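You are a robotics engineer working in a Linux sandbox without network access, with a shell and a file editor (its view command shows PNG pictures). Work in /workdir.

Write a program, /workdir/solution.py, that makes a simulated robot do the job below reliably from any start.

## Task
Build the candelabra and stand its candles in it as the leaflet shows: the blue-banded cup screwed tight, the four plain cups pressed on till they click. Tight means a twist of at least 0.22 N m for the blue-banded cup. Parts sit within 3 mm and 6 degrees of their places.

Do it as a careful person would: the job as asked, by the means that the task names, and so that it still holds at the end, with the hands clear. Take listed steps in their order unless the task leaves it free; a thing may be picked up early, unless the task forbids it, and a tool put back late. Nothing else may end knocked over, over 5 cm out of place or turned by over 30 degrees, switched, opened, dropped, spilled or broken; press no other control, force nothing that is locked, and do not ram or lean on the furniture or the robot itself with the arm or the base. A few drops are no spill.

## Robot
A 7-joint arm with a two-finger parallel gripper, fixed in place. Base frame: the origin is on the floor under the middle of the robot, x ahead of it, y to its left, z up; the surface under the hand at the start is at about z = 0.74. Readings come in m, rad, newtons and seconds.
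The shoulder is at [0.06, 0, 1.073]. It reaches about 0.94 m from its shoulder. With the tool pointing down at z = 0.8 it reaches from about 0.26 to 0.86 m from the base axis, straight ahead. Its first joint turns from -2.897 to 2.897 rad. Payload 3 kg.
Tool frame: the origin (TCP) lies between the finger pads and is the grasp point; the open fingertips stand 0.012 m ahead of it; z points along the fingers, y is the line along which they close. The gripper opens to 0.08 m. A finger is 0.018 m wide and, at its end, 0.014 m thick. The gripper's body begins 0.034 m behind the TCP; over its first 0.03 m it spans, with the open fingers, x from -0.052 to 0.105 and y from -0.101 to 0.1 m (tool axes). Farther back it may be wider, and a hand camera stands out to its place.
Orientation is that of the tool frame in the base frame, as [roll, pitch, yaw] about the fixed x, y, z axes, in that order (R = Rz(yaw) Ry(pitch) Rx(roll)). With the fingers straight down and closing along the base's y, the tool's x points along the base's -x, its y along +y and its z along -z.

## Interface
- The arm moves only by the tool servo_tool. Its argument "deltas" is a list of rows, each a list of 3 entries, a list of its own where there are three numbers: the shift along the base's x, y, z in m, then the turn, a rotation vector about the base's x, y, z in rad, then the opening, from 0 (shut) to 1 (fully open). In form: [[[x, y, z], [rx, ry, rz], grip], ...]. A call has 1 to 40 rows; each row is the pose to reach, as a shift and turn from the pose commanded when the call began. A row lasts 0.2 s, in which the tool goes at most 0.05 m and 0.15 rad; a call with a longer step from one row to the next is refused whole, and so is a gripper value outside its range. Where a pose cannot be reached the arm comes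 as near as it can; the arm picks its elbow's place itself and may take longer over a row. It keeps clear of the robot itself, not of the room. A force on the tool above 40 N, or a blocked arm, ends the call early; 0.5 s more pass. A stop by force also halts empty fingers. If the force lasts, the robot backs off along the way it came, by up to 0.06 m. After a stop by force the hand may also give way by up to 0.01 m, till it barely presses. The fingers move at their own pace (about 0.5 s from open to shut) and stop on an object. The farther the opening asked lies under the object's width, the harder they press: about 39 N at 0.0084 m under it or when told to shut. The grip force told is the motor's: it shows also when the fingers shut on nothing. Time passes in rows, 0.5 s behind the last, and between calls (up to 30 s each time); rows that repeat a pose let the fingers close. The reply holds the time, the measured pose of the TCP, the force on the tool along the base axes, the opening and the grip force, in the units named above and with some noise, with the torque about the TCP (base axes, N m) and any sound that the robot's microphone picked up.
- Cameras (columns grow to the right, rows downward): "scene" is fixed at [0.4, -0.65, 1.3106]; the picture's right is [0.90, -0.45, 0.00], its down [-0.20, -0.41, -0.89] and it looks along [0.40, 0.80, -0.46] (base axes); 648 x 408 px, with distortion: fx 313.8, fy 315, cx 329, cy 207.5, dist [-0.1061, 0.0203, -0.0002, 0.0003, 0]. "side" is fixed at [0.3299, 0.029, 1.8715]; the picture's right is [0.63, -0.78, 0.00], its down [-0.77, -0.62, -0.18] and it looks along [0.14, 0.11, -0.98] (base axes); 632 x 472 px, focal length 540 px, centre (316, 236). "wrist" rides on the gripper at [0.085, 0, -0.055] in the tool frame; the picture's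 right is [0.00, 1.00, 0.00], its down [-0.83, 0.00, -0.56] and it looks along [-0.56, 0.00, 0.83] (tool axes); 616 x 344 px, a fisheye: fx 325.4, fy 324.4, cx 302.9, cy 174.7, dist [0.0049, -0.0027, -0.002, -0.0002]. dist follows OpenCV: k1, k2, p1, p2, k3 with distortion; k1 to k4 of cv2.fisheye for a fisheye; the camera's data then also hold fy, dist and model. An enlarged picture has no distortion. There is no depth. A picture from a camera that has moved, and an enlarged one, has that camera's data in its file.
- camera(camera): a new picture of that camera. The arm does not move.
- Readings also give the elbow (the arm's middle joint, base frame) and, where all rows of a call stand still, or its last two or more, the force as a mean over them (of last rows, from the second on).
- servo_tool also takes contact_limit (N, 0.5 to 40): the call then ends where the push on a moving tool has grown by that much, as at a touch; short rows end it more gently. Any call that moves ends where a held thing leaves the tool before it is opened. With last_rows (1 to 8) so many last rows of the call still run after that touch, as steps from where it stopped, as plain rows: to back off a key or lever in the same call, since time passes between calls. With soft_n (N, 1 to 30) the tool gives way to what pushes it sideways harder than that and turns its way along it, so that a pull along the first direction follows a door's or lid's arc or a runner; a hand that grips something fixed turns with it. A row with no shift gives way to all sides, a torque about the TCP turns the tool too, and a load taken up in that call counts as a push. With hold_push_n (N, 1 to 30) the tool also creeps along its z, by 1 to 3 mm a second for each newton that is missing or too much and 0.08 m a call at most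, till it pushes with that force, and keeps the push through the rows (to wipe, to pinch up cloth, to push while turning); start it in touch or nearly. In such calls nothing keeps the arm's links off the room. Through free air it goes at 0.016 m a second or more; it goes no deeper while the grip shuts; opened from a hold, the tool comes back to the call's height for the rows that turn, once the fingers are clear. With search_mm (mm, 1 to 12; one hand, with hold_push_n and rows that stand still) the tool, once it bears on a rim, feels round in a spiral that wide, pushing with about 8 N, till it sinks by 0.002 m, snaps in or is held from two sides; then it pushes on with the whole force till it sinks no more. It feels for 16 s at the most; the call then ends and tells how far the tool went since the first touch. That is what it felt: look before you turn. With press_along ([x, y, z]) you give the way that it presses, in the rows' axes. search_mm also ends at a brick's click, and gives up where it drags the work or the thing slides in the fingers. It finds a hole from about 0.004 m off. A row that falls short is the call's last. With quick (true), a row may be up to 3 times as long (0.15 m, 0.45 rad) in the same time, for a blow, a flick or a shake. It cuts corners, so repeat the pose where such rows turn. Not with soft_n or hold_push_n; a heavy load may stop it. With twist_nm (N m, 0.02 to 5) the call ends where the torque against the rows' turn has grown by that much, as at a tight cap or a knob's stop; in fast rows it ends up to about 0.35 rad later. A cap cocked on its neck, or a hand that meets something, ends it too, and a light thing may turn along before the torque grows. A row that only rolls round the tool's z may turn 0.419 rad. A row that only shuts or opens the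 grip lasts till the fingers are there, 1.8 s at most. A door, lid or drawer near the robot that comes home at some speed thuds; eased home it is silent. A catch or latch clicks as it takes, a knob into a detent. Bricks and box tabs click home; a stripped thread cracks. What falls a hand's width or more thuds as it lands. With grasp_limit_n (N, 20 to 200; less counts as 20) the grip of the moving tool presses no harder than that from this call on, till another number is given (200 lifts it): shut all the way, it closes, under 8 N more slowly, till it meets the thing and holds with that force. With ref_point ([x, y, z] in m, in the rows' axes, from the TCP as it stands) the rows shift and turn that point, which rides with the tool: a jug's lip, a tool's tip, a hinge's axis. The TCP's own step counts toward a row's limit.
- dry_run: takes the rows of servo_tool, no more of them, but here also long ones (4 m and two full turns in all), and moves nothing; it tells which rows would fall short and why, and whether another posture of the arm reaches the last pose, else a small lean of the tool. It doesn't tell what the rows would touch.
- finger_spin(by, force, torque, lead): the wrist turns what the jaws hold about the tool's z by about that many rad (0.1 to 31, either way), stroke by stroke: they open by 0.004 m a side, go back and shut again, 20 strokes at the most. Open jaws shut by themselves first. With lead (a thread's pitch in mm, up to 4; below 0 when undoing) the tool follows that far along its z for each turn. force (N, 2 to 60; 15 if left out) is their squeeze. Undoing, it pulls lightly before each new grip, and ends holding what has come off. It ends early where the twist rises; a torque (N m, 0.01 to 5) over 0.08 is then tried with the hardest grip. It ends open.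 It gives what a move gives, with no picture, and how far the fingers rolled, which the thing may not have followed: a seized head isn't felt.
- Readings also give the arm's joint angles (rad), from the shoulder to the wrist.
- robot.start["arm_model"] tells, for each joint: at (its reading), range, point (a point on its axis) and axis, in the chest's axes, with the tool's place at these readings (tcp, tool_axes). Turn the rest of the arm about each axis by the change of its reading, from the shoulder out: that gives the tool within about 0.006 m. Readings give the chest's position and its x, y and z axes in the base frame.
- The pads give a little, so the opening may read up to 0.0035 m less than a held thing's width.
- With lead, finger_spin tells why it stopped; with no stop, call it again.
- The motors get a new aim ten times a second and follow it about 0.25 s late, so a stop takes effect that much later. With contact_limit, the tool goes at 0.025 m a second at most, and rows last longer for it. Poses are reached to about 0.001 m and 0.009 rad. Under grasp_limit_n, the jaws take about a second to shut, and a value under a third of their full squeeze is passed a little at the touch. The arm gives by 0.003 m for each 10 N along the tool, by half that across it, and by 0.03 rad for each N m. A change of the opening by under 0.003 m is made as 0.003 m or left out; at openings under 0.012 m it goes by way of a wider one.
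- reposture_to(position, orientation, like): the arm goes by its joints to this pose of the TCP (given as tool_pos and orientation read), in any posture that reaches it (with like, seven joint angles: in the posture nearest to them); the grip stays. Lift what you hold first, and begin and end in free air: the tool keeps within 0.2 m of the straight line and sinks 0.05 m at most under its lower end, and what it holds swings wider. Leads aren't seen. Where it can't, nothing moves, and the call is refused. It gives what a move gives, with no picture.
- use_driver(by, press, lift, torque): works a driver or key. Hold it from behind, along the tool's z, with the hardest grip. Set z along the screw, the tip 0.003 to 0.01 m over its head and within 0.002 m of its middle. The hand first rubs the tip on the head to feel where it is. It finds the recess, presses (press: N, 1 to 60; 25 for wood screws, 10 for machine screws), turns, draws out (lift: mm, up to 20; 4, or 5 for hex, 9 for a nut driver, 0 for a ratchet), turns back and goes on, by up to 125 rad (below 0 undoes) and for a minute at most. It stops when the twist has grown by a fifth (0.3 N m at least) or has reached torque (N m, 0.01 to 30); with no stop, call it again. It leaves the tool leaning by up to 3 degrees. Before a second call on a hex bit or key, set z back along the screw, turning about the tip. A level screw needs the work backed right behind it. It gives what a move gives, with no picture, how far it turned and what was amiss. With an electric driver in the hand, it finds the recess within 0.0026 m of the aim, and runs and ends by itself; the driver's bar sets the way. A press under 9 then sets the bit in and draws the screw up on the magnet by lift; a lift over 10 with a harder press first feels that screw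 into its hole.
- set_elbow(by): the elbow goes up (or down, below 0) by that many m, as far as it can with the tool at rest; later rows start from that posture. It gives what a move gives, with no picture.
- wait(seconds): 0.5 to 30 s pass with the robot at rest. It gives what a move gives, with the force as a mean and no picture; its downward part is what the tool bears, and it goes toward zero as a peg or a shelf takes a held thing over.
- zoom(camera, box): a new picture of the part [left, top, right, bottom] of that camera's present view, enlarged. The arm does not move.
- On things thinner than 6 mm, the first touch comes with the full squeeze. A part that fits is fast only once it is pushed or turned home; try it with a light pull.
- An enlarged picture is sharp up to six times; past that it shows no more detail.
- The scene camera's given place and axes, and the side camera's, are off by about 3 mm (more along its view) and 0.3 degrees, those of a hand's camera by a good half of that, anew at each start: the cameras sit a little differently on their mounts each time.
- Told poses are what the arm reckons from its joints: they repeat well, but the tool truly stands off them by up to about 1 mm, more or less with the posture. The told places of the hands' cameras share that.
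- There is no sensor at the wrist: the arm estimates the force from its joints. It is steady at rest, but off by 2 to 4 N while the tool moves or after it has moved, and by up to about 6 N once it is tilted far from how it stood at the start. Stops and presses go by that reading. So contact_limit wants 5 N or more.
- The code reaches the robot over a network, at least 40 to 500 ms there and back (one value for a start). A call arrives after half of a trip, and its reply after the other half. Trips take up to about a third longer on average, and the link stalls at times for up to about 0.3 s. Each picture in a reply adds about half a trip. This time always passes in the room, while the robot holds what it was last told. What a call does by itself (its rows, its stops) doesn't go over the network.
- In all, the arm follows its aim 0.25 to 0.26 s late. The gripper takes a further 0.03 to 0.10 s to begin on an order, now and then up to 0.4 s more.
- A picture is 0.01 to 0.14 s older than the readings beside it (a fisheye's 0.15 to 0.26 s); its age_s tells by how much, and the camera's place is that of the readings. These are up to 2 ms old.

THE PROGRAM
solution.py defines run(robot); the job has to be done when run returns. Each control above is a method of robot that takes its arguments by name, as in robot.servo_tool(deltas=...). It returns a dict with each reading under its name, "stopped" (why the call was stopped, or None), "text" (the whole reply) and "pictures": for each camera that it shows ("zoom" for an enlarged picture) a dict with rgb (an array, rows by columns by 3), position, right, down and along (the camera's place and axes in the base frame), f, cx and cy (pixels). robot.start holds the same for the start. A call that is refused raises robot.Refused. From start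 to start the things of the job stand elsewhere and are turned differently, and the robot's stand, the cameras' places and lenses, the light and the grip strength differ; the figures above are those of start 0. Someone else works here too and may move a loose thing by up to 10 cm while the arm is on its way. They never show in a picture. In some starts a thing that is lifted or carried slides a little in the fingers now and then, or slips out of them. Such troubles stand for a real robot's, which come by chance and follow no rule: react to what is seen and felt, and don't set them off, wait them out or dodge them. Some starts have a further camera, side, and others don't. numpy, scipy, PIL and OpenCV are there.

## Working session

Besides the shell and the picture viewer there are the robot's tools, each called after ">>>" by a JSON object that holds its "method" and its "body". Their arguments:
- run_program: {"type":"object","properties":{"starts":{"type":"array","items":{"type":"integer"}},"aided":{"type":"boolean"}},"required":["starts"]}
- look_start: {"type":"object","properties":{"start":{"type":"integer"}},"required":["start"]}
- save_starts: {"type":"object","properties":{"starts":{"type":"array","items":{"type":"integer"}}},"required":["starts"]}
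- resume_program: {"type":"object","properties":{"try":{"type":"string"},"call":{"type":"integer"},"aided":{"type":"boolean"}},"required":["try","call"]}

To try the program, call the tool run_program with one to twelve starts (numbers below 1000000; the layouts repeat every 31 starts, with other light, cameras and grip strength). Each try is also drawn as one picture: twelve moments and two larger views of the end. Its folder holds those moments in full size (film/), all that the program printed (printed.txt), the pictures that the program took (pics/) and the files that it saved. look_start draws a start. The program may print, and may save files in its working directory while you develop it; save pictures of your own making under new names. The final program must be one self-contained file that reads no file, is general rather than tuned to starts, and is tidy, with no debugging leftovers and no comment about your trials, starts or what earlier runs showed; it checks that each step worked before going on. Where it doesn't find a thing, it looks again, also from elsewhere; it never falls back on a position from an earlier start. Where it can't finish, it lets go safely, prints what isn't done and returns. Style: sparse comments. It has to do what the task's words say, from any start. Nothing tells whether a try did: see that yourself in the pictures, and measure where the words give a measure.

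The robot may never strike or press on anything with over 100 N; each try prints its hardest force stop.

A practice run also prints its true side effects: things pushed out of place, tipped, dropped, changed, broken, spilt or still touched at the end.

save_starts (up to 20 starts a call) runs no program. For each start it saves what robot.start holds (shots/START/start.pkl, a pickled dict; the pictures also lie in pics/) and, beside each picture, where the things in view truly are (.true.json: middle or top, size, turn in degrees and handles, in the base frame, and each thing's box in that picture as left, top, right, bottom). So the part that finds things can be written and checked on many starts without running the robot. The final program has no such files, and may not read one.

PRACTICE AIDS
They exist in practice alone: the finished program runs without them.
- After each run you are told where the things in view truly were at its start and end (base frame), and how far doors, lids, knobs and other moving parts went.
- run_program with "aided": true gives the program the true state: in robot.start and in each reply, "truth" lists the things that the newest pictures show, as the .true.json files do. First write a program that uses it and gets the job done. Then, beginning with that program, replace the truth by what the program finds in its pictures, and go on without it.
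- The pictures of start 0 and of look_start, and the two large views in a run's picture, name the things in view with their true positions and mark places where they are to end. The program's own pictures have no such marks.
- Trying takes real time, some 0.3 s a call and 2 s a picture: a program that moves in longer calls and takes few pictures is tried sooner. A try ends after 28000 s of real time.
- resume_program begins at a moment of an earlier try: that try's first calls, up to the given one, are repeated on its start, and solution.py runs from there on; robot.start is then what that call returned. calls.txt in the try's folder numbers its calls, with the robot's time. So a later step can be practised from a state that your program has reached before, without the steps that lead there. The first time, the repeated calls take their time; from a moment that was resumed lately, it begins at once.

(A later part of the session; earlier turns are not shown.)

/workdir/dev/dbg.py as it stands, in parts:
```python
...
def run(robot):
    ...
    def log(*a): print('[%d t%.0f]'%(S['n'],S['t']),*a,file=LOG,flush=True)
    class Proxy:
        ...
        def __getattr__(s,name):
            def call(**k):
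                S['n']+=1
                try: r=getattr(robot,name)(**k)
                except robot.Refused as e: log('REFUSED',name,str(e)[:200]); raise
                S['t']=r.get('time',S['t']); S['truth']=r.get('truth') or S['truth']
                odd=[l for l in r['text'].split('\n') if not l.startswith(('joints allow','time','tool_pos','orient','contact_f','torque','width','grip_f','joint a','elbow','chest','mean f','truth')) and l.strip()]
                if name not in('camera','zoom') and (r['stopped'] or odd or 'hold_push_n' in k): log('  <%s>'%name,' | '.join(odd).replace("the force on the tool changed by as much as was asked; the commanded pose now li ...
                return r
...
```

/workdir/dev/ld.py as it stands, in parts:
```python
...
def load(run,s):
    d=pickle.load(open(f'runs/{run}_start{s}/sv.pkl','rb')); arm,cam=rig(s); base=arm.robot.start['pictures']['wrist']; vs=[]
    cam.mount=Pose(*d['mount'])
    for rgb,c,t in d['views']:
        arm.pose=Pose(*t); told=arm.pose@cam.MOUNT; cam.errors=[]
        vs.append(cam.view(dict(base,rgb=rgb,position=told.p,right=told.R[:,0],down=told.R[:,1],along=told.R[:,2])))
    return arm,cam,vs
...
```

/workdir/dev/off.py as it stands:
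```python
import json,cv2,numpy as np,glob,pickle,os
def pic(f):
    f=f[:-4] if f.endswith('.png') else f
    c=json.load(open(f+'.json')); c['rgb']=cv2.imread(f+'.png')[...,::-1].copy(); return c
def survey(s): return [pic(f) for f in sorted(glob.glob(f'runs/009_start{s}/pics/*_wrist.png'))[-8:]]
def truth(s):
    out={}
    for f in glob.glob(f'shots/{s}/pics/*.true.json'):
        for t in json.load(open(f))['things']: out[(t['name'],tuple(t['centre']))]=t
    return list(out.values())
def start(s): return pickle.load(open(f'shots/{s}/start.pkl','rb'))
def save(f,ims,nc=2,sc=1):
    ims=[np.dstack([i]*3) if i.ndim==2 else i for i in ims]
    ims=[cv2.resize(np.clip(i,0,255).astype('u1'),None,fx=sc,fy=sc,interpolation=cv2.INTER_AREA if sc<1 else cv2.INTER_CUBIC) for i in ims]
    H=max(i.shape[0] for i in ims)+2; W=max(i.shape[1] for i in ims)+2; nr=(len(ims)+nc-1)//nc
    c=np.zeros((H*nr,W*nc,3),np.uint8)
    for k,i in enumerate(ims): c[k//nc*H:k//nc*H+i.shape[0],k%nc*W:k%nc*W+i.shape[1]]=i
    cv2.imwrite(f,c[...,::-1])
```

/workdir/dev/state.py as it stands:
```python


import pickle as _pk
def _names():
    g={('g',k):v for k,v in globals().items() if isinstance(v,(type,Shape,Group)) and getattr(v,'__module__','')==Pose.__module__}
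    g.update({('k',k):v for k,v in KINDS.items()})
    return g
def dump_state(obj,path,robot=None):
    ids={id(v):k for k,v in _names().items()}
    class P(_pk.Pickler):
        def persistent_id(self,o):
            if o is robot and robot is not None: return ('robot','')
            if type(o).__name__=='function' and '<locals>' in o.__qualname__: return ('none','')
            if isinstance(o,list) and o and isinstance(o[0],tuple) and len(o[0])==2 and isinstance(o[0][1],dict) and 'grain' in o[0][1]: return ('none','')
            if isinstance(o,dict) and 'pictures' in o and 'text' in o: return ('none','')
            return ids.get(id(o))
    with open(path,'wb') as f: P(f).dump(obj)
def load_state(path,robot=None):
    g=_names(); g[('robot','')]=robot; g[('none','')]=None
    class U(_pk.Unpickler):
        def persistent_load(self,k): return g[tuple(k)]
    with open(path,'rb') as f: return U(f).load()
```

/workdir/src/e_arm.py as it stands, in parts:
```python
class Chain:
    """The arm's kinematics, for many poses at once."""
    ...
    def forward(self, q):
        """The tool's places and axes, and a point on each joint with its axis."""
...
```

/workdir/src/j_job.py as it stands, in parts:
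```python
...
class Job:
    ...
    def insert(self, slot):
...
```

```bash
cd /workdir && grep -h "== done" runs/029_start{0,2}/log.txt | sed -n '1p;21p;22p;42p'; echo; grep -v "^\[[0-9]* t[0-9]*\]     " runs/029_start1/log.txt | cut -c1-250 | sed -n '1,12p'; echo ...; grep -n "" runs/029_start1/log.txt | cut -c1-250 | awk -F: '$0 ~ /done fit pan on arm 4/ {f=1} f' | cut -d: -f2- | head -100
```

```text
[169 t287] == done get_ready real 220 cpu 81
[819 t1788] == done fit cream candle in the middle real 972 cpu 263
[163 t273] == done get_ready real 220 cpu 82
[819 t1744] == done fit cream candle in the middle real 982 cpu 258

[147 t244] SURVEY table 0.7406 {'foot': 1, 'pan': 5, 'stem': 1, 'branch': 1, 'ball': 1, 'plain cup': 4, 'blue-banded cup': 1, 'collar': 1, 'blue candle': 4, 'cream candle': 1} cpu 85
[151 t253] PRINT the foot is no longer where it was
[151 t253] RECOVER (1,)
[242 t374] SURVEY table 0.7406 {'foot': 1, 'pan': 5, 'stem': 1, 'plain cup': 4, 'branch': 1, 'ball': 1, 'blue-banded cup': 1, 'collar': 1, 'blue candle': 4, 'cream candle': 1} cpu 104
[246 t383] == done get_ready real 274 cpu 105
[248 t390] sight plain cup 0.91 (527.9 500.0 13.4) lean 87.7@-39 [-0.7 -0.5 -2.4]
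[251 t397] GRASP plain cup (542.6 487.9 18.4) f51 t1 w36.7 31N q [ 0.8  0.9  0.   1.6 -0.   0.7 -0.1]
[254 t403] review 0.89 d [-0.2 -0.8 -0.1] turn [-1.3 -0.   0.2] w36.7
[256 t408] RELEASE (427.6 652.9 19.1) f30 t0 part (418.8 668.7 14.9) lean 87.4@-60 w36.7 q [ 1.1  1.1 -0.   1.2  0.   0.9  0.5]
[260 t416] sight plain cup 0.94 (567.6 368.3 13.9) lean 87.4@-176 [-0.6 -0.4 -2.3]
[262 t422]   <servo_tool> the wrist leant on something, up to 35 N F [0.  0.  2.8] z24.0 w39.4 
[263 t423]   <servo_tool> the wrist leant on something, up to 35 N | hardest press of base, trunk or arm so far: 35 N F [0.3 0.6 4.3] z24.2 w29.3 
...
[463 t998] == done fit pan on arm 4 real 572 cpu 166
[464 t1011]   <servo_tool> hardest press of base, trunk or arm so far: 35 N F [ 0.4 -0.5  2.7] z74.7 w65.1 
[465 t1011] sight plain cup 0.93 (418.3 668.2 13.9) lean 87.0@-60 [-0.5 -0.5 -2. ]
[466 t1013]   <servo_tool> hardest press of base, trunk or arm so far: 35 N F [ 0.2 -1.3  1.9] z75.8 w40.2 
[467 t1017]   <servo_tool> hardest press of base, trunk or arm so far: 35 N F [-0.4 -0.7  3.4] z20.9 w40.2 
[468 t1018]   <servo_tool> hardest press of base, trunk or arm so far: 35 N F [ 0.3 -0.2  3.2] z20.8 w29.6 
[468 t1018] GRASP plain cup (430.8 646.1 20.8) f120 t30 w29.6 31N q [ 0.7  1.   0.4  1.5  0.3  0.5 -1.5]
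[469 t1020]   <servo_tool> hardest press of base, trunk or arm so far: 35 N F [ 0.7 -1.5  1.5] z75.4 w29.6 
[470 t1028]   <servo_tool> hardest press of base, trunk or arm so far: 35 N F [2.5 0.5 0.7] z83.1 w29.6 
[471 t1028] review 1.00 d [-0.   0.  -0.1] turn [ 0.  -0.5  0. ] w29.6
[472 t1030]   <servo_tool> hardest press of base, trunk or arm so far: 35 N F [3.1 1.  0.5] z37.3 w29.6 
[473 t1033]   <servo_tool> hardest press of base, trunk or arm so far: 35 N F [2.2 1.6 1. ] z27.0 w29.6 
[473 t1033] RELEASE (687.7 35.4 27.0) f140 t-58 part (692.0 31.7 1.3) lean 0.0@77 w29.6 q [ 0.5  0.8 -0.3  2.  -1.9  0.6 -0.4]
[474 t1034]   <servo_tool> hardest press of base, trunk or arm so far: 35 N F [2.1 1.6 1.8] z27.0 w39.8 
[475 t1036]   <servo_tool> hardest press of base, trunk or arm so far: 35 N F [ 0.9  0.6 -0.6] z82.0 w39.8 
[476 t1042]   <servo_tool> hardest press of base, trunk or arm so far: 35 N F [ 2.2 -1.5  0.8] z83.9 w39.8 
[477 t1042] sight plain cup 0.90 (692.5 31.5 1.2) lean 0.5@-34 [ 0.4 -0.3 -0.8]
[478 t1044]   <servo_tool> hardest press of base, trunk or arm so far: 35 N F [ 1.5 -1.3  1.6] z82.8 w39.8 
[479 t1047]   <servo_tool> hardest press of base, trunk or arm so far: 35 N F [ 0.8 -1.5  2.1] z28.7 w39.8 
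[480 t1049]   <servo_tool> hardest press of base, trunk or arm so far: 35 N F [ 0.1 -1.5  2.3] z28.6 w30.0 
[480 t1049] GRASP plain cup (692.1 32.3 28.6) f135 t-0 w30.0 31N q [-0.1  0.7  0.2  1.9 -0.2  0.6 -2.2]
[481 t1051]   <servo_tool> hardest press of base, trunk or arm so far: 35 N F [-1.  -0.4 -1.3] z84.0 w30.0 
[482 t1055]   <servo_tool> hardest press of base, trunk or arm so far: 35 N F [ 2.  -0.1  1.1] z215.2 w30.0 
[483 t1055] review 0.94 d [ 0.4 -0.1  1.1] turn [ 0.2 -0.2  0. ] w30.0
[484 t1055] seat 0.97 (541.0 283.5 138.3) lean 0.0@0 [ 0.8 -1.3  0. ]
[485 t1058]   <servo_tool> hardest press of base, trunk or arm so far: 35 N F [ 0.5 -1.1  1. ] z183.0 w30.0 
[485 t1058] lower from (541.1 283.8 154.9) lean 0.4@-7
[486 t1061]   <servo_tool> hardest press of base, trunk or arm so far: 35 N F [0.9 0.5 1.8] z171.3 w30.0 
[487 t1063]   <servo_tool> hardest press of base, trunk or arm so far: 35 N F [-0.4 -0.2  3.3] z165.8 w30.0 
[487 t1063] lowered True -0.7 (540.9 283.8 137.7) lean 0.4@-49 F [-0.4 -0.2  3.3]
[488 t1065]   <servo_tool> hardest press of base, trunk or arm so far: 35 N F [-1.9  0.7 10.1] z165.7 w30.0 
[489 t1067]   <servo_tool> hardest press of base, trunk or arm so far: 35 N F [-3.1 -0.1 14. ] z165.5 w30.0 
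[490 t1070]   <servo_tool> hardest press of base, trunk or arm so far: 35 N F [-4.6 -0.9 18.1] z165.4 w30.0 
[491 t1072]   <servo_tool> heard: snap | hardest press of base, trunk or arm so far: 35 N F [-4.6 -1.9 20.3] z164.2 w30.0 
[492 t1074]   <servo_tool> hardest press of base, trunk or arm so far: 35 N F [0.9 2.7 3.6] z164.3 w30.0 
[492 t1074] RELEASE (540.4 284.6 164.3) f134 t-1 part (540.9 284.3 136.2) lean 0.5@-114 w30.0 q [ 0.2  0.3  0.4  2.2 -0.2  0.7 -1.7]
[493 t1075]   <servo_tool> hardest press of base, trunk or arm so far: 35 N F [0.2 0.1 1.3] z164.3 w40.2 
[494 t1077]   <servo_tool> hardest press of base, trunk or arm so far: 35 N F [0.2 0.4 1.9] z218.0 w40.2 
[495 t1080]   <servo_tool> hardest press of base, trunk or arm so far: 35 N F [-0.2  1.1  0.8] z256.6 w40.2 
[496 t1080] sight plain cup 0.95 (540.8 283.9 136.8) lean 0.3@-23 [-0.2  0.4 -1.5]
[496 t1080] == done fit plain cup on arm 1 real 620 cpu 178
[497 t1090]   <servo_tool> hardest press of base, trunk or arm so far: 35 N F [ 1.  -0.7  1.1] z75.1 w40.2 
[498 t1090] sight plain cup 0.96 (332.7 704.6 13.4) lean 87.6@179 [-2.9  0.5 -2.6]
[499 t1092]   <servo_tool> hardest press of base, trunk or arm so far: 35 N F [ 0.8 -0.5  1. ] z72.5 w40.2 
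[500 t1095]   <servo_tool> hardest press of base, trunk or arm so far: 35 N F [ 0.2 -0.2  1.8] z17.6 w40.2 
[501 t1097]   <servo_tool> hardest press of base, trunk or arm so far: 35 N F [-0.4  0.7  1.8] z17.6 w29.6 
[501 t1097] GRASP plain cup (308.5 705.1 17.6) f179 t-0 w29.6 31N q [ 0.9  1.1  0.4  1.2 -0.5  0.9 -1.7]
[502 t1099]   <servo_tool> hardest press of base, trunk or arm so far: 35 N F [-0.3 -0.5  1. ] z73.1 w29.6 
[503 t1106]   <servo_tool> hardest press of base, trunk or arm so far: 35 N F [ 1.2 -0.8  0.4] z74.5 w29.6 
[504 t1106] review 0.97 d [-0.3 -0.4  0. ] turn [ 0.  -0.4 -0.8] w29.6
[505 t1109]   <servo_tool> hardest press of base, trunk or arm so far: 35 N F [0.7 0.  1.1] z29.6 w29.6 
[506 t1111]   <servo_tool> hardest press of base, trunk or arm so far: 35 N F [ 0.9 -1.3  1.4] z19.3 w29.6 
[506 t1111] RELEASE (687.5 32.6 19.3) f179 t-0 part (711.1 32.7 15.3) lean 87.4@-180 w29.6 q [-0.2  0.8  0.3  1.9 -0.4  0.6 -2.8]
[507 t1112]   <servo_tool> hardest press of base, trunk or arm so far: 35 N F [ 0.9 -1.3  2.1] z19.3 w39.4 
[508 t1114]   <servo_tool> hardest press of base, trunk or arm so far: 35 N F [ 0.3 -1.1  1.1] z74.4 w39.4 
[509 t1124]   <servo_tool> hardest press of base, trunk or arm so far: 35 N F [1.  0.2 2.1] z74.5 w39.4 
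[510 t1124] sight plain cup 0.93 (711.5 32.5 13.1) lean 87.0@-180 [ 0.4 -0.2 -2.8]
[511 t1126]   <servo_tool> hardest press of base, trunk or arm so far: 35 N F [1.6 0.9 2.1] z75.1 w39.4 
[512 t1129]   <servo_tool> hardest press of base, trunk or arm so far: 35 N F [0.2 0.8 1.4] z20.3 w39.4 
[513 t1131]   <servo_tool> hardest press of base, trunk or arm so far: 35 N F [-0.1  0.7  1.7] z20.2 w29.6 
[513 t1131] GRASP plain cup (686.2 32.4 20.2) f-0 t30 w29.6 31N q [ 0.   0.8  0.1  2.1  0.5 -0.3 -0.4]
[514 t1133]   <servo_tool> hardest press of base, trunk or arm so far: 35 N F [ 1.2  0.8 -0.2] z75.5 w29.6 
[515 t1139]   <servo_tool> hardest press of base, trunk or arm so far: 35 N F [ 0.2 -0.8  3.5] z82.6 w29.6 
[516 t1139] review 1.00 d [ 0.1 -0.  -0.2] turn [-0.1  0.3 -0.1] w29.6
[517 t1141]   <servo_tool> hardest press of base, trunk or arm so far: 35 N F [ 1.  -1.2  4.5] z37.3 w29.6 
[518 t1144]   <servo_tool> hardest press of base, trunk or arm so far: 35 N F [ 2.1 -0.9  4.7] z27.4 w29.6 
[518 t1144] RELEASE (694.7 27.6 27.4) f-60 t-56 part (692.3 32.2 1.7) lean 0.0@-168 w29.6 q [-0.1  1.1 -0.1  1.1  0.8  1.6  0.6]
[519 t1145]   <servo_tool> hardest press of base, trunk or arm so far: 35 N F [ 2.1 -0.7  5.2] z27.4 w39.8 
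[520 t1147]   <servo_tool> hardest press of base, trunk or arm so far: 35 N F [ 0.7 -0.4  4.2] z82.2 w39.8 
[521 t1152]   <servo_tool> hardest press of base, trunk or arm so far: 35 N F [ 1.  -1.1  0.2] z84.5 w39.8 
[522 t1152] sight plain cup 0.93 (692.9 32.4 1.2) lean 0.5@127 [ 0.8  0.3 -0.8]
[523 t1154]   <servo_tool> hardest press of base, trunk or arm so far: 35 N F [ 0.9 -0.8  1.3] z82.9 w39.8 
[524 t1158]   <servo_tool> hardest press of base, trunk or arm so far: 35 N F [ 1.2 -1.   2.6] z28.3 w39.8 
[525 t1159]   <servo_tool> hardest press of base, trunk or arm so far: 35 N F [-0.4 -1.1  2.3] z28.3 w30.4 
[525 t1159] GRASP plain cup (692.8 32.1 28.3) f-60 t-0 w30.4 32N q [ 0.4  0.8 -0.3  1.8  0.4  0.6  0.8]
[526 t1161]   <servo_tool> hardest press of base, trunk or arm so far: 35 N F [ 1.3 -0.3  0.5] z82.8 w30.4 
[527 t1167]   <servo_tool> hardest press of base, trunk or arm so far: 35 N F [ 1.4 -0.2  0. ] z216.4 w30.4 
[528 t1167] review 0.95 d [-0.5 -0.   0.7] turn [ 0.1 -0.3  0. ] w30.4
[529 t1167] seat 1.00 (466.7 384.9 138.3) lean 0.0@0 [0. 1. 0.]
[530 t1169]   <servo_tool> hardest press of base, trunk or arm so far: 35 N F [0.5 0.7 1.1] z182.1 w30.4 
[530 t1169] lower from (467.1 384.7 154.4) lean 0.4@-173
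[531 t1172]   <servo_tool> hardest press of base, trunk or arm so far: 35 N F [ 1.6 -0.2  1.6] z171.1 w30.4 
[532 t1174]   <servo_tool> hardest press of base, trunk or arm so far: 35 N F [1.4 0.6 1.8] z165.4 w30.4 
[532 t1174] lowered True -0.7 (467.3 384.3 137.7) lean 0.4@180 F [1.4 0.6 1.8]
[533 t1176]   <servo_tool> hardest press of base, trunk or arm so far: 35 N F [-1.3 -1.7 11.9] z165.1 w30.4 
[534 t1179]   <servo_tool> hardest press of base, trunk or arm so far: 35 N F [-2.2 -2.5 14.1] z165.0 w30.4 
[535 t1181]   <servo_tool> hardest press of base, trunk or arm so far: 35 N F [-3.  -3.6 18. ] z164.7 w30.4 
[536 t1183]   <servo_tool> heard: snap | hardest press of base, trunk or arm so far: 35 N F [-3.2 -4.3 19.2] z164.0 w30.4 
[537 t1185]   <servo_tool> hardest press of base, trunk or arm so far: 35 N F [ 0.9 -0.2  4.6] z164.0 w30.4 
[537 t1185] RELEASE (467.3 384.8 164.0) f-59 t-1 part (467.6 384.6 136.3) lean 0.4@-166 w30.4 q [ 1.   0.3 -0.2  2.2  0.1  0.7  1.7]
[538 t1186]   <servo_tool> hardest press of base, trunk or arm so far: 35 N F [0.5 0.6 1.6] z163.1 w40.2 
[539 t1188]   <servo_tool> hardest press of base, trunk or arm so far: 35 N F [ 1.1 -1.   1.5] z218.2 w40.2 
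[540 t1191]   <servo_tool> hardest press of base, trunk or arm so far: 35 N F [ 1.4 -0.4  1.2] z256.3 w40.2 
[541 t1191] sight plain cup 0.96 (467.5 384.4 137.1) lean 0.4@150 [ 0.7 -0.5 -1.3]
[541 t1191] == done fit plain cup on arm 2 real 679 cpu 192
[542 t1205]   <servo_tool> hardest press of base, trunk or arm so far: 35 N F [0.9 0.1 0.9] z81.1 w40.2 
[543 t1205] sight plain cup 0.95 (322.2 583.7 13.7) lean 87.8@127 [-0.2 -1.3 -2. ]
[544 t1207]   <servo_tool> hardest press of base, trunk or arm so far: 35 N F [ 1.6 -0.2  1.3] z79.1 w40.2 
[545 t1210]   <servo_tool> hardest press of base, trunk or arm so far: 35 N F [1.8 0.4 2.6] z23.5 w40.2 
[546 t1212]   <servo_tool> hardest press of base, trunk or arm so far: 35 N F [1.5 0.8 3.5] z23.4 w29.6 
```

View /workdir/runs/029_start0/film.png

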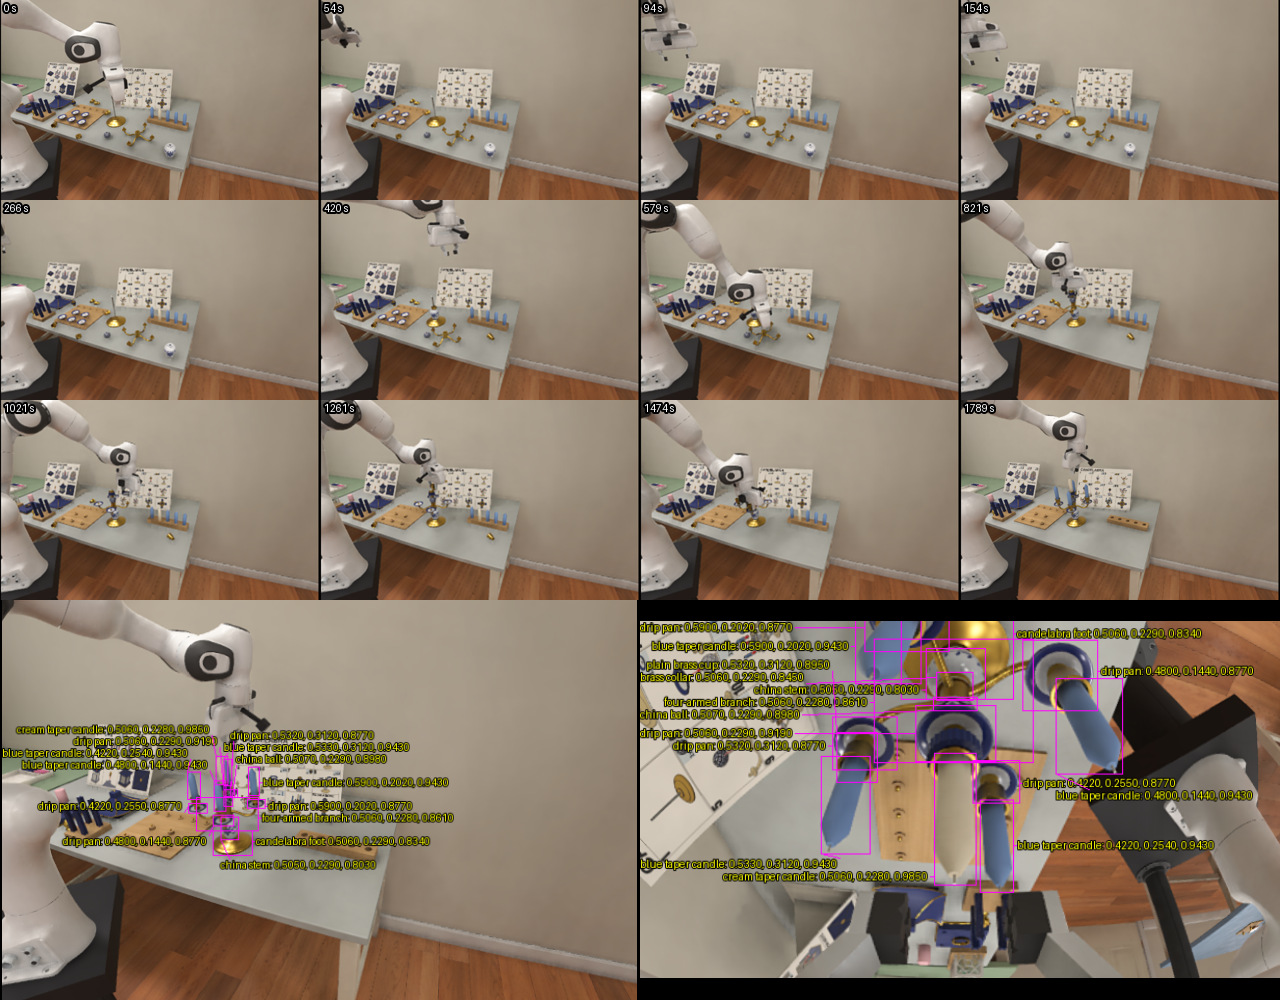

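```bash
cd /workdir && cat > dev/lg.sh <<'EOF'
#!/bin/sh
# lg.sh RUN from to : log lines by call number
awk -v a=${2:-0} -v b=${3:-99999} '{n=substr($1,2)+0} /^\[/ && n>=a && n<=b' /workdir/runs/$1/log.txt | sed 's/ | hardest press of base, trunk or arm so far: [0-9]* N//' | grep -v "hardest press" | grep -v '^\[[0-9]* t[0-9]*\]     ' | cut -c1-${W:-210}
EOF
chmod +x dev/lg.sh; sed -i "s/startswith(('joints allow',/startswith(('hardest press','joints allow',/" dev/dbg.py; dev/lg.sh 029_start1 256 275; echo; dev/lg.sh 029_start1 590 612; echo; dev/lg.sh 029_start3 0 630
```

```text
[256 t408] RELEASE (427.6 652.9 19.1) f30 t0 part (418.8 668.7 14.9) lean 87.4@-60 w36.7 q [ 1.1  1.1 -0.   1.2  0.   0.9  0.5]
[260 t416] sight plain cup 0.94 (567.6 368.3 13.9) lean 87.4@-176 [-0.6 -0.4 -2.3]
[262 t422]   <servo_tool> the wrist leant on something, up to 35 N F [0.  0.  2.8] z24.0 w39.4 
[263 t423]   <servo_tool> the wrist leant on something, up to 35 N F [0.3 0.6 4.3] z24.2 w29.3 
[263 t423] GRASP plain cup (547.2 370.3 24.2) f4 t1 w29.3 31N q [ 0.8  0.7 -0.1  2.   0.2  0.5  0.5]
[264 t425]   <servo_tool> the wrist leant on something, up to 28 N F [ 0.4  1.2 -1.5] z72.5 w29.3 
[266 t430] review 0.75 d [ 1.1 -1.   7.5] turn [0.1 0.6 1.5] w29.3
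[268 t434] RELEASE (312.5 704.5 26.9) f2 t1 part (335.5 704.2 15.6) lean 87.6@-180 w29.3 q [ 1.3  1.  -0.1  1.2  0.1  0.9  1.2]
[272 t447] sight ball 0.91 (419.0 177.6 2.4) lean 0.6@40 [-2.7 -0.9  0.3]
[275 t455] GRASP ball (419.4 178.3 21.8) f30 t-12 w33.9 31N q [ 0.8  0.4 -0.3  2.5  0.3  0.5 -0.2]

[591 t1321] sight plain cup 0.92 (175.5 618.7 13.2) lean 87.7@-113 [-0.7 -1.  -2.8]
[594 t1328] GRASP plain cup (165.8 597.0 16.8) f-113 t0 w29.6 31N q [ 1.7  0.7 -0.3  1.9  0.4  0.5 -3.2]
[598 t1345] review 0.97 d [ 0.1  0.7 -0.5] turn [-0.  -0.3  1.2] w29.6
[600 t1350] RELEASE (691.2 27.5 19.2) f-99 t-0 part (695.5 51.2 15.8) lean 87.6@-100 w29.6 q [ 1.   1.2 -1.1  1.8  1.3  1.   1.1]
[604 t1362] sight plain cup 0.94 (695.0 51.6 13.8) lean 87.0@-100 [-0.5  0.4 -2.1]
[607 t1369] GRASP plain cup (690.5 26.4 20.6) f80 t30 w29.6 31N q [ 0.5  0.9 -0.7  1.8  1.4  1.  -2.3]
[609 t1376]   <servo_tool> the forearm leant on something, up to 14 N | stops so far: 1 | stopped in row 15: the arm was blocked (forearm on something outside); the commanded pose is now the measured one F [ 1.
[609 t1376] PRINT plain cup on arm 4: the arm met something on its way
[609 t1376] RECOVER (1,)
[610 t1377]   <wait> the forearm leant on something, up to 5 N | stops so far: 1 F [ 1.6  0.6 -1.1] z55.3 w29.6 
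[611 t1380]   <servo_tool> the forearm leant on something, up to 39 N | stops so far: 2 | stopped in row 5: the arm was blocked (forearm on something outside); the commanded pose is now the measured one F [ 1.7
[611 t1380] PRINT plain cup on arm 4: the arm met something on its way
[611 t1380] RECOVER (2,)
[612 t1381]   <wait> the forearm leant on something, up to 5 N | stops so far: 2 F [ 1.6  0.7 -3.1] z74.2 w29.6 

[174 t316] SURVEY table 0.7408 {'foot': 1, 'pan': 5, 'stem': 1, 'branch': 1, 'plain cup': 4, 'blue-banded cup': 1, 'ball': 1, 'collar': 1, 'blue candle': 4, 'cream candle': 1} cpu 84
[178 t328] PRINT the foot is no longer where it was
[178 t328] RECOVER (1,)
[284 t506] SURVEY table 0.7408 {'foot': 1, 'pan': 5, 'stem': 1, 'branch': 1, 'plain cup': 4, 'blue-banded cup': 1, 'ball': 1, 'blue candle': 4, 'collar': 1, 'cream candle': 1} cpu 111
[288 t516] == done get_ready real 319 cpu 112
[290 t522] sight plain cup 0.92 (336.5 492.3 13.4) lean 87.2@-121 [-0.1 -0.3 -3.2]
[293 t535] GRASP plain cup (327.0 476.9 18.0) f149 t0 w36.4 43N q [ 0.8  0.6  0.2  2.2 -0.3  0.4 -1.3]
[296 t544] review 0.89 d [0.1 1.  0.7] turn [0.7 0.  0.1] w36.4
[298 t549] RELEASE (592.9 20.8 20.7) f150 t0 part (602.0 36.3 16.0) lean 87.6@-120 w36.4 q [ 0.1  0.6 -0.   2.2  0.   0.4 -2.6]
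[302 t562] sight ball 0.85 (334.0 309.2 2.5) lean 0.5@122 [ 1.5 -1.3 -0.5]
[305 t570] GRASP ball (334.0 309.2 22.9) f150 t0 w34.7 43N q [ 0.6  0.4  0.1  2.6 -0.3  0.1 -1.5]
[308 t579] review 0.93 d [-0.2 -0.1  1.2] turn [ 0.1 -0.7  0. ] w34.7
[310 t584] RELEASE (676.7 99.7 23.5) f-168 t-0 part (676.7 99.8 2.3) lean 0.0@-121 w34.7 q [ 0.1  0.7  0.1  1.9 -0.1  0.5 -3.1]
[314 t594] sight plain cup 0.90 (439.1 613.1 12.9) lean 87.1@-78 [ 0.1 -0.8 -4. ]
[317 t608] GRASP plain cup (442.8 594.7 18.2) f-168 t-0 w36.4 43N q [ 0.8  0.9  0.2  1.5 -0.2  0.7 -2.2]
[320 t613] review 0.86 d [-0.1  1.   0.2] turn [ 1.1 -0.  -0.3] w36.4
[322 t618] RELEASE (400.4 669.1 20.4) f150 t0 part (409.5 684.6 16.1) lean 87.7@-120 w36.3 q [ 1.1  1.1  0.1  1.2 -0.1  0.9 -1.5]
[324 t622] == done make_room real 370 cpu 126
[326 t630] sight stem 0.86 (828.5 267.0 1.0) lean 0.1@-129 [-1.4 -1.8 -2. ]
[329 t638] GRASP stem (826.8 265.5 49.4) f-150 t-39 w53.1 43N q [ 0.1  1.1  0.3  1.4 -0.3  0.  -3.3]
[332 t646] review 0.93 d [-0.3  0.   1. ] turn [-0.   0.1 -0. ] w53.1
[333 t646] seat 0.99 (449.4 396.8 30.8) lean 0.0@0 [-0.1 -0.2  0. ]
[334 t650] lower from (449.7 396.8 197.9) lean 0.0@-18
[337 t662] lowered True 23.8 (449.2 396.8 54.6) lean 0.0@-18 F [-0.5  0.1 -1.4]
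[337 t662] RELEASE (447.4 396.1 103.9) f-165 t-39 part (449.2 396.8 54.6) lean 0.0@-18 w53.1 q [ 0.7  0.4  0.1  2.3 -1.9  0.3 -0.8]
[341 t671] sight stem 0.71 (448.1 396.1 28.1) lean 0.7@23 [-1.3 -0.7 -2.7]
[341 t671] PRINT stem in the middle: it is not home yet
[341 t671] RECOVER (1,)
[346 t683] follow_foot 0.44907406 [0. 0. 0.]
[416 t793] SURVEY table 0.7428 {'pan': 5, 'branch': 1, 'plain cup': 4, 'blue-banded cup': 1, 'ball': 1, 'blue candle': 4, 'collar': 1, 'cream candle': 1} cpu 139
[418 t801] sight stem 0.70 (448.7 397.9 28.2) lean 0.7@-52 [0.5 1.8 0.2]
[418 t801] PRINT stem in the middle: the stem cannot be gripped
[418 t801] RECOVER (2,)
[423 t810] follow_foot 0.47038388 [0. 0. 0.]
[517 t955] SURVEY table 0.7428 {'pan': 5, 'branch': 1, 'blue-banded cup': 1, 'plain cup': 4, 'ball': 1, 'collar': 1, 'blue candle': 4, 'cream candle': 1} cpu 160
[519 t963] sight stem 0.71 (449.0 398.0 28.3) lean 0.7@-52 [-0.4  1.3 -2.5]
[519 t963] == done fit stem in the middle real 495 cpu 160
[521 t972] sight collar 0.98 (-3.4 515.7 1.4) lean 0.6@-130 [ 1.3 -0.6 -1.5]
[524 t979] GRASP collar (-1.6 515.8 22.7) f0 t-39 w30.9 43N q [1.5 0.6 0.  2.2 1.1 0.8 0.6]
[527 t987] review 0.99 d [-1.  -0.1  1.6] turn [0.1 0.3 0.1] w30.9
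[528 t987] seat 0.98 (450.8 396.9 100.8) lean 0.0@0 [1.4 0.1 0. ]
[529 t991] lower from (450.9 397.1 197.8) lean 0.0@38
[532 t1002] lowered True -1.7 (451.3 397.2 99.1) lean 0.0@38 F [-1.3 -0.3  1. ]
[532 t1002] RELEASE (453.4 397.3 121.3) f0 t-39 part (451.3 397.2 99.1) lean 0.0@38 w30.9 q [ 1.   0.7 -0.4  1.7  0.6  1.5  0.3]
[536 t1010] sight collar 0.81 (451.4 397.3 98.3) lean 0.1@-57 [ 0.7  0.4 -2.5]
[536 t1010] PRINT collar in the middle: it is not home yet
[536 t1010] RECOVER (1,)
[541 t1019] follow_foot 0.4896727 [0. 0. 0.]
[605 t1104] SURVEY table 0.7428 {'pan': 5, 'branch': 1, 'blue-banded cup': 1, 'plain cup': 4, 'ball': 1, 'blue candle': 4, 'cream candle': 1} cpu 170
[607 t1119] sight collar 0.83 (450.6 397.6 98.0) lean 0.1@154 [-0.9  0.3 -0.3]
[609 t1124] sight collar 0.80 (451.3 397.6 97.4) lean 0.2@-96 [ 0.7  0.  -0.6]
[612 t1132] GRASP collar (450.9 400.0 111.8) f90 t-39 w31.2 43N q [ 0.6  0.7  0.4  1.7 -0.6  1.5 -0.3]
[615 t1139] review 1.00 d [ 0.2 -0.   0.3] turn [ 0. -0.  0.] w31.2
[616 t1139] seat 0.93 (450.3 397.8 100.8) lean 0.0@0 [-0.5  0.9  0. ]
[617 t1143] lower from (449.9 397.7 197.9) lean 0.0@71
[620 t1154] lowered True -1.0 (449.8 397.6 99.8) lean 0.0@71 F [-2.2  0.9 -1. ]
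[620 t1154] RELEASE (449.8 399.9 114.2) f90 t-39 part (449.8 397.6 99.8) lean 0.0@71 w31.2 q [ 0.5  0.7  0.5  1.7 -0.6  1.5 -0.3]
[624 t1162] sight collar 0.83 (450.2 398.2 98.1) lean 0.1@-97 [-0.1  0.3 -2.7]
[624 t1162] PRINT collar in the middle: it is not home yet
[624 t1162] RECOVER (2,)
[629 t1170] follow_foot 0.48315772 [0. 0. 0.]
```

```bash
cd /workdir && cat dev/ld.py | head -60; cat > dev/x2.py <<'EOF'
import sys,pickle,json; sys.path.insert(0,'/workdir/dev')
import glob
for f in sorted(glob.glob('/workdir/src/*.py')): exec(open(f).read())
st=pickle.load(open('/workdir/shots/0/start.pkl','rb'))
ch=Chain(st); q=np.array([st['joint angles']]); p,R,pts,ax=ch.forward(q)
np.set_printoptions(precision=3,suppress=True); print(pts[0]); print(ax[0]); print(st['arm_model']['range'])
ims=[]
for name in ('side','scene'):
    pic=st['pictures'][name]; Rc=np.array([pic[k] for k in ('right','down','along')]).T
    K=np.array([[pic['f'],0,pic['cx']-.5],[0,pic.get('fy') or pic['f'],pic['cy']-.5],[0,0,1]]); d=np.array(pic.get('dist') or [0]*5,float)
    pr=lambda X: cv2.projectPoints((np.atleast_2d(X)-pic['position'])@Rc,np.zeros(3),np.zeros(3),K,d)[0][:,0]
    k=2 if name=='side' else 2.3
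    im=cv2.resize(np.array(pic['rgb'])[...,::-1],None,fx=k,fy=k,interpolation=cv2.INTER_CUBIC)
    for i in (3,4,5,6):
        for s in np.arange(-.14,.141,.02):
            u=((pr(pts[0,i]+ax[0,i]*s)[0]+.5)*k).astype(int); cv2.circle(im,tuple(u),4 if abs(s)<1e-6 else 2,(0,0,255) if s>0 else (255,0,0),-1)
    ims.append(im[:940,:900])
cv2.imwrite('/tmp/a.png',np.hstack([i[:930] for i in ims]))
EOF
python dev/x2.py
```

```text
import sys,time; sys.path.insert(0,'dev')
from off import *
exec(''.join(open(f).read() for f in sorted(glob.glob('src/*.py'))))
np.set_printoptions(precision=2,suppress=True,linewidth=170)
def rig(s):
    class Rb: start=start(s); Refused=ValueError
    arm=Arm(Rb); return arm,Camera(arm)
def load(run,s):
    d=pickle.load(open(f'runs/{run}_start{s}/sv.pkl','rb')); arm,cam=rig(s); base=arm.robot.start['pictures']['wrist']; vs=[]
    cam.mount=Pose(*d['mount'])
    for rgb,c,t in d['views']:
        arm.pose=Pose(*t); told=arm.pose@cam.MOUNT; cam.errors=[]
        vs.append(cam.view(dict(base,rgb=rgb,position=told.p,right=told.R[:,0],down=told.R[:,1],along=told.R[:,2])))
    return arm,cam,vs
def col(H): return cv2.applyColorMap((np.sqrt(np.clip(H,0,.32)/.32)*255).astype('u1'),cv2.COLORMAP_TURBO)[...,::-1]
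def replay(run,s):
    arm,cam=rig(s); fs=sorted(glob.glob(f'runs/{run}_start{s}/pics/*.png'))
    def view(f):
        p=pic(f); told=Pose(np.array(p['position']),np.array([p[k] for k in('right','down','along')]).T)
        arm.pose=told@cam.MOUNT.inverse(); cam.errors=[]; return cam.view(p)
    zs=[f for f in fs if 'zoom' in f]; ws=[f for f in fs if 'wrist' in f][1:]
    it=iter(zs[:2]); cam.close=lambda *a:view(next(it)); cam.calibrate()
    return arm,cam,[view(f) for f in ws],[view(f) for f in zs[2:]]
def overlay(v,model,pose,sc=1,im=None,c=(255,0,0)):
    im=cv2.resize(np.clip(v.rgb,0,255).astype('u1'),None,fx=sc,fy=sc) if im is None else im
    X=v.outline(model,pose,1.5*MM)[0]
    for a,b in zip(*v.project(X)): cv2.circle(im,(int((a+.5)*sc),int((b+.5)*sc)),0,c,-1)
    return im
def text(im,t,y=12): cv2.putText(im,t,(2,y),0,.4,(0,0,0),2); cv2.putText(im,t,(2,y),0,.4,(0,255,0),1); return im
[[ 0.06  -0.     1.073]
 [ 0.06  -0.     1.073]
 [-0.039  0.013  1.373]
 [ 0.039  0.001  1.399]
 [ 0.395 -0.053  1.242]
 [ 0.395 -0.053  1.242]
 [ 0.482 -0.066  1.135]]
[[ 0.     0.     1.   ]
 [ 0.133  0.991  0.   ]
 [-0.313  0.042  0.949]
 [ 0.152  0.988  0.007]
 [ 0.804 -0.12  -0.582]
 [ 0.148  0.989  0.001]
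 [-0.001  0.001 -1.   ]]
[[-2.86234, 2.86234], [-1.72788, 1.72788], [-2.86234, 2.86234], [0.10472, 3.03687], [-2.86234, 2.86234], [-0.57596, 3.12414], [-3.64774, 2.07694]]Traceback (most recent call last):
  File "/workdir/dev/x2.py", line 10, in <module>
    K=np.array([[pic['f'],0,pic['cx']-.5],[0,pic.get('fy') or pic['f'],pic['cy']-.5],[0,0,1]]); d=np.array(pic.get('dist') or [0]*5,float)
                                                                                                           ^^^^^^^^^^^^^^^^^^^^^^^^
ValueError: The truth value of an array with more than one element is ambiguous. Use a.any() or a.all()
```

View /tmp/a.png

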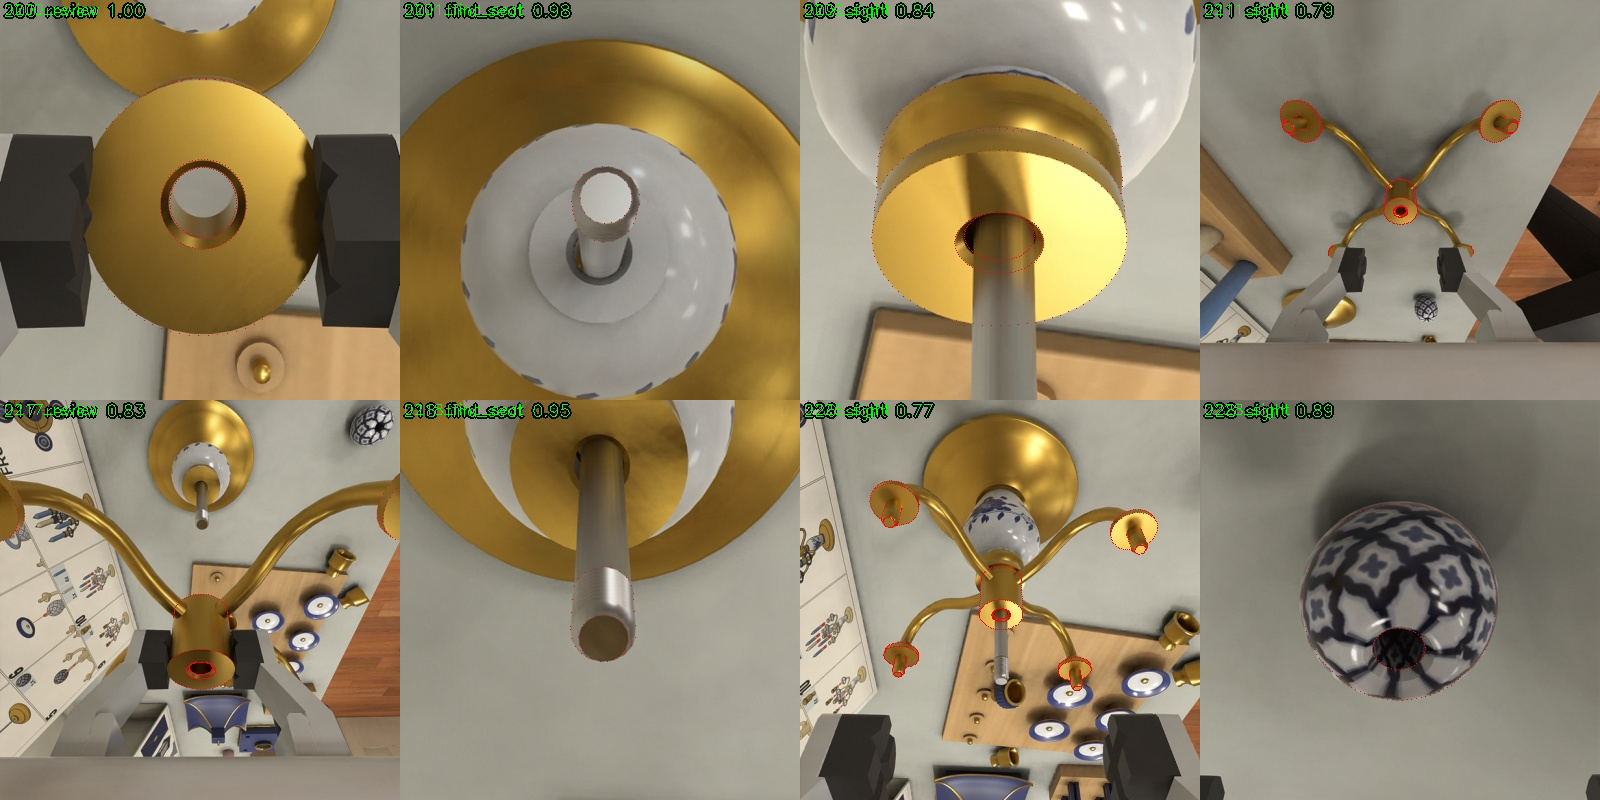

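```bash
cd /workdir && sed -i "s/d=np.array(pic.get('dist') or \[0\]\*5,float)/d=np.array(pic.get('dist',[0]*5),float)/" dev/x2.py && python dev/x2.py >/dev/null && echo ok
```

```text
ok
```

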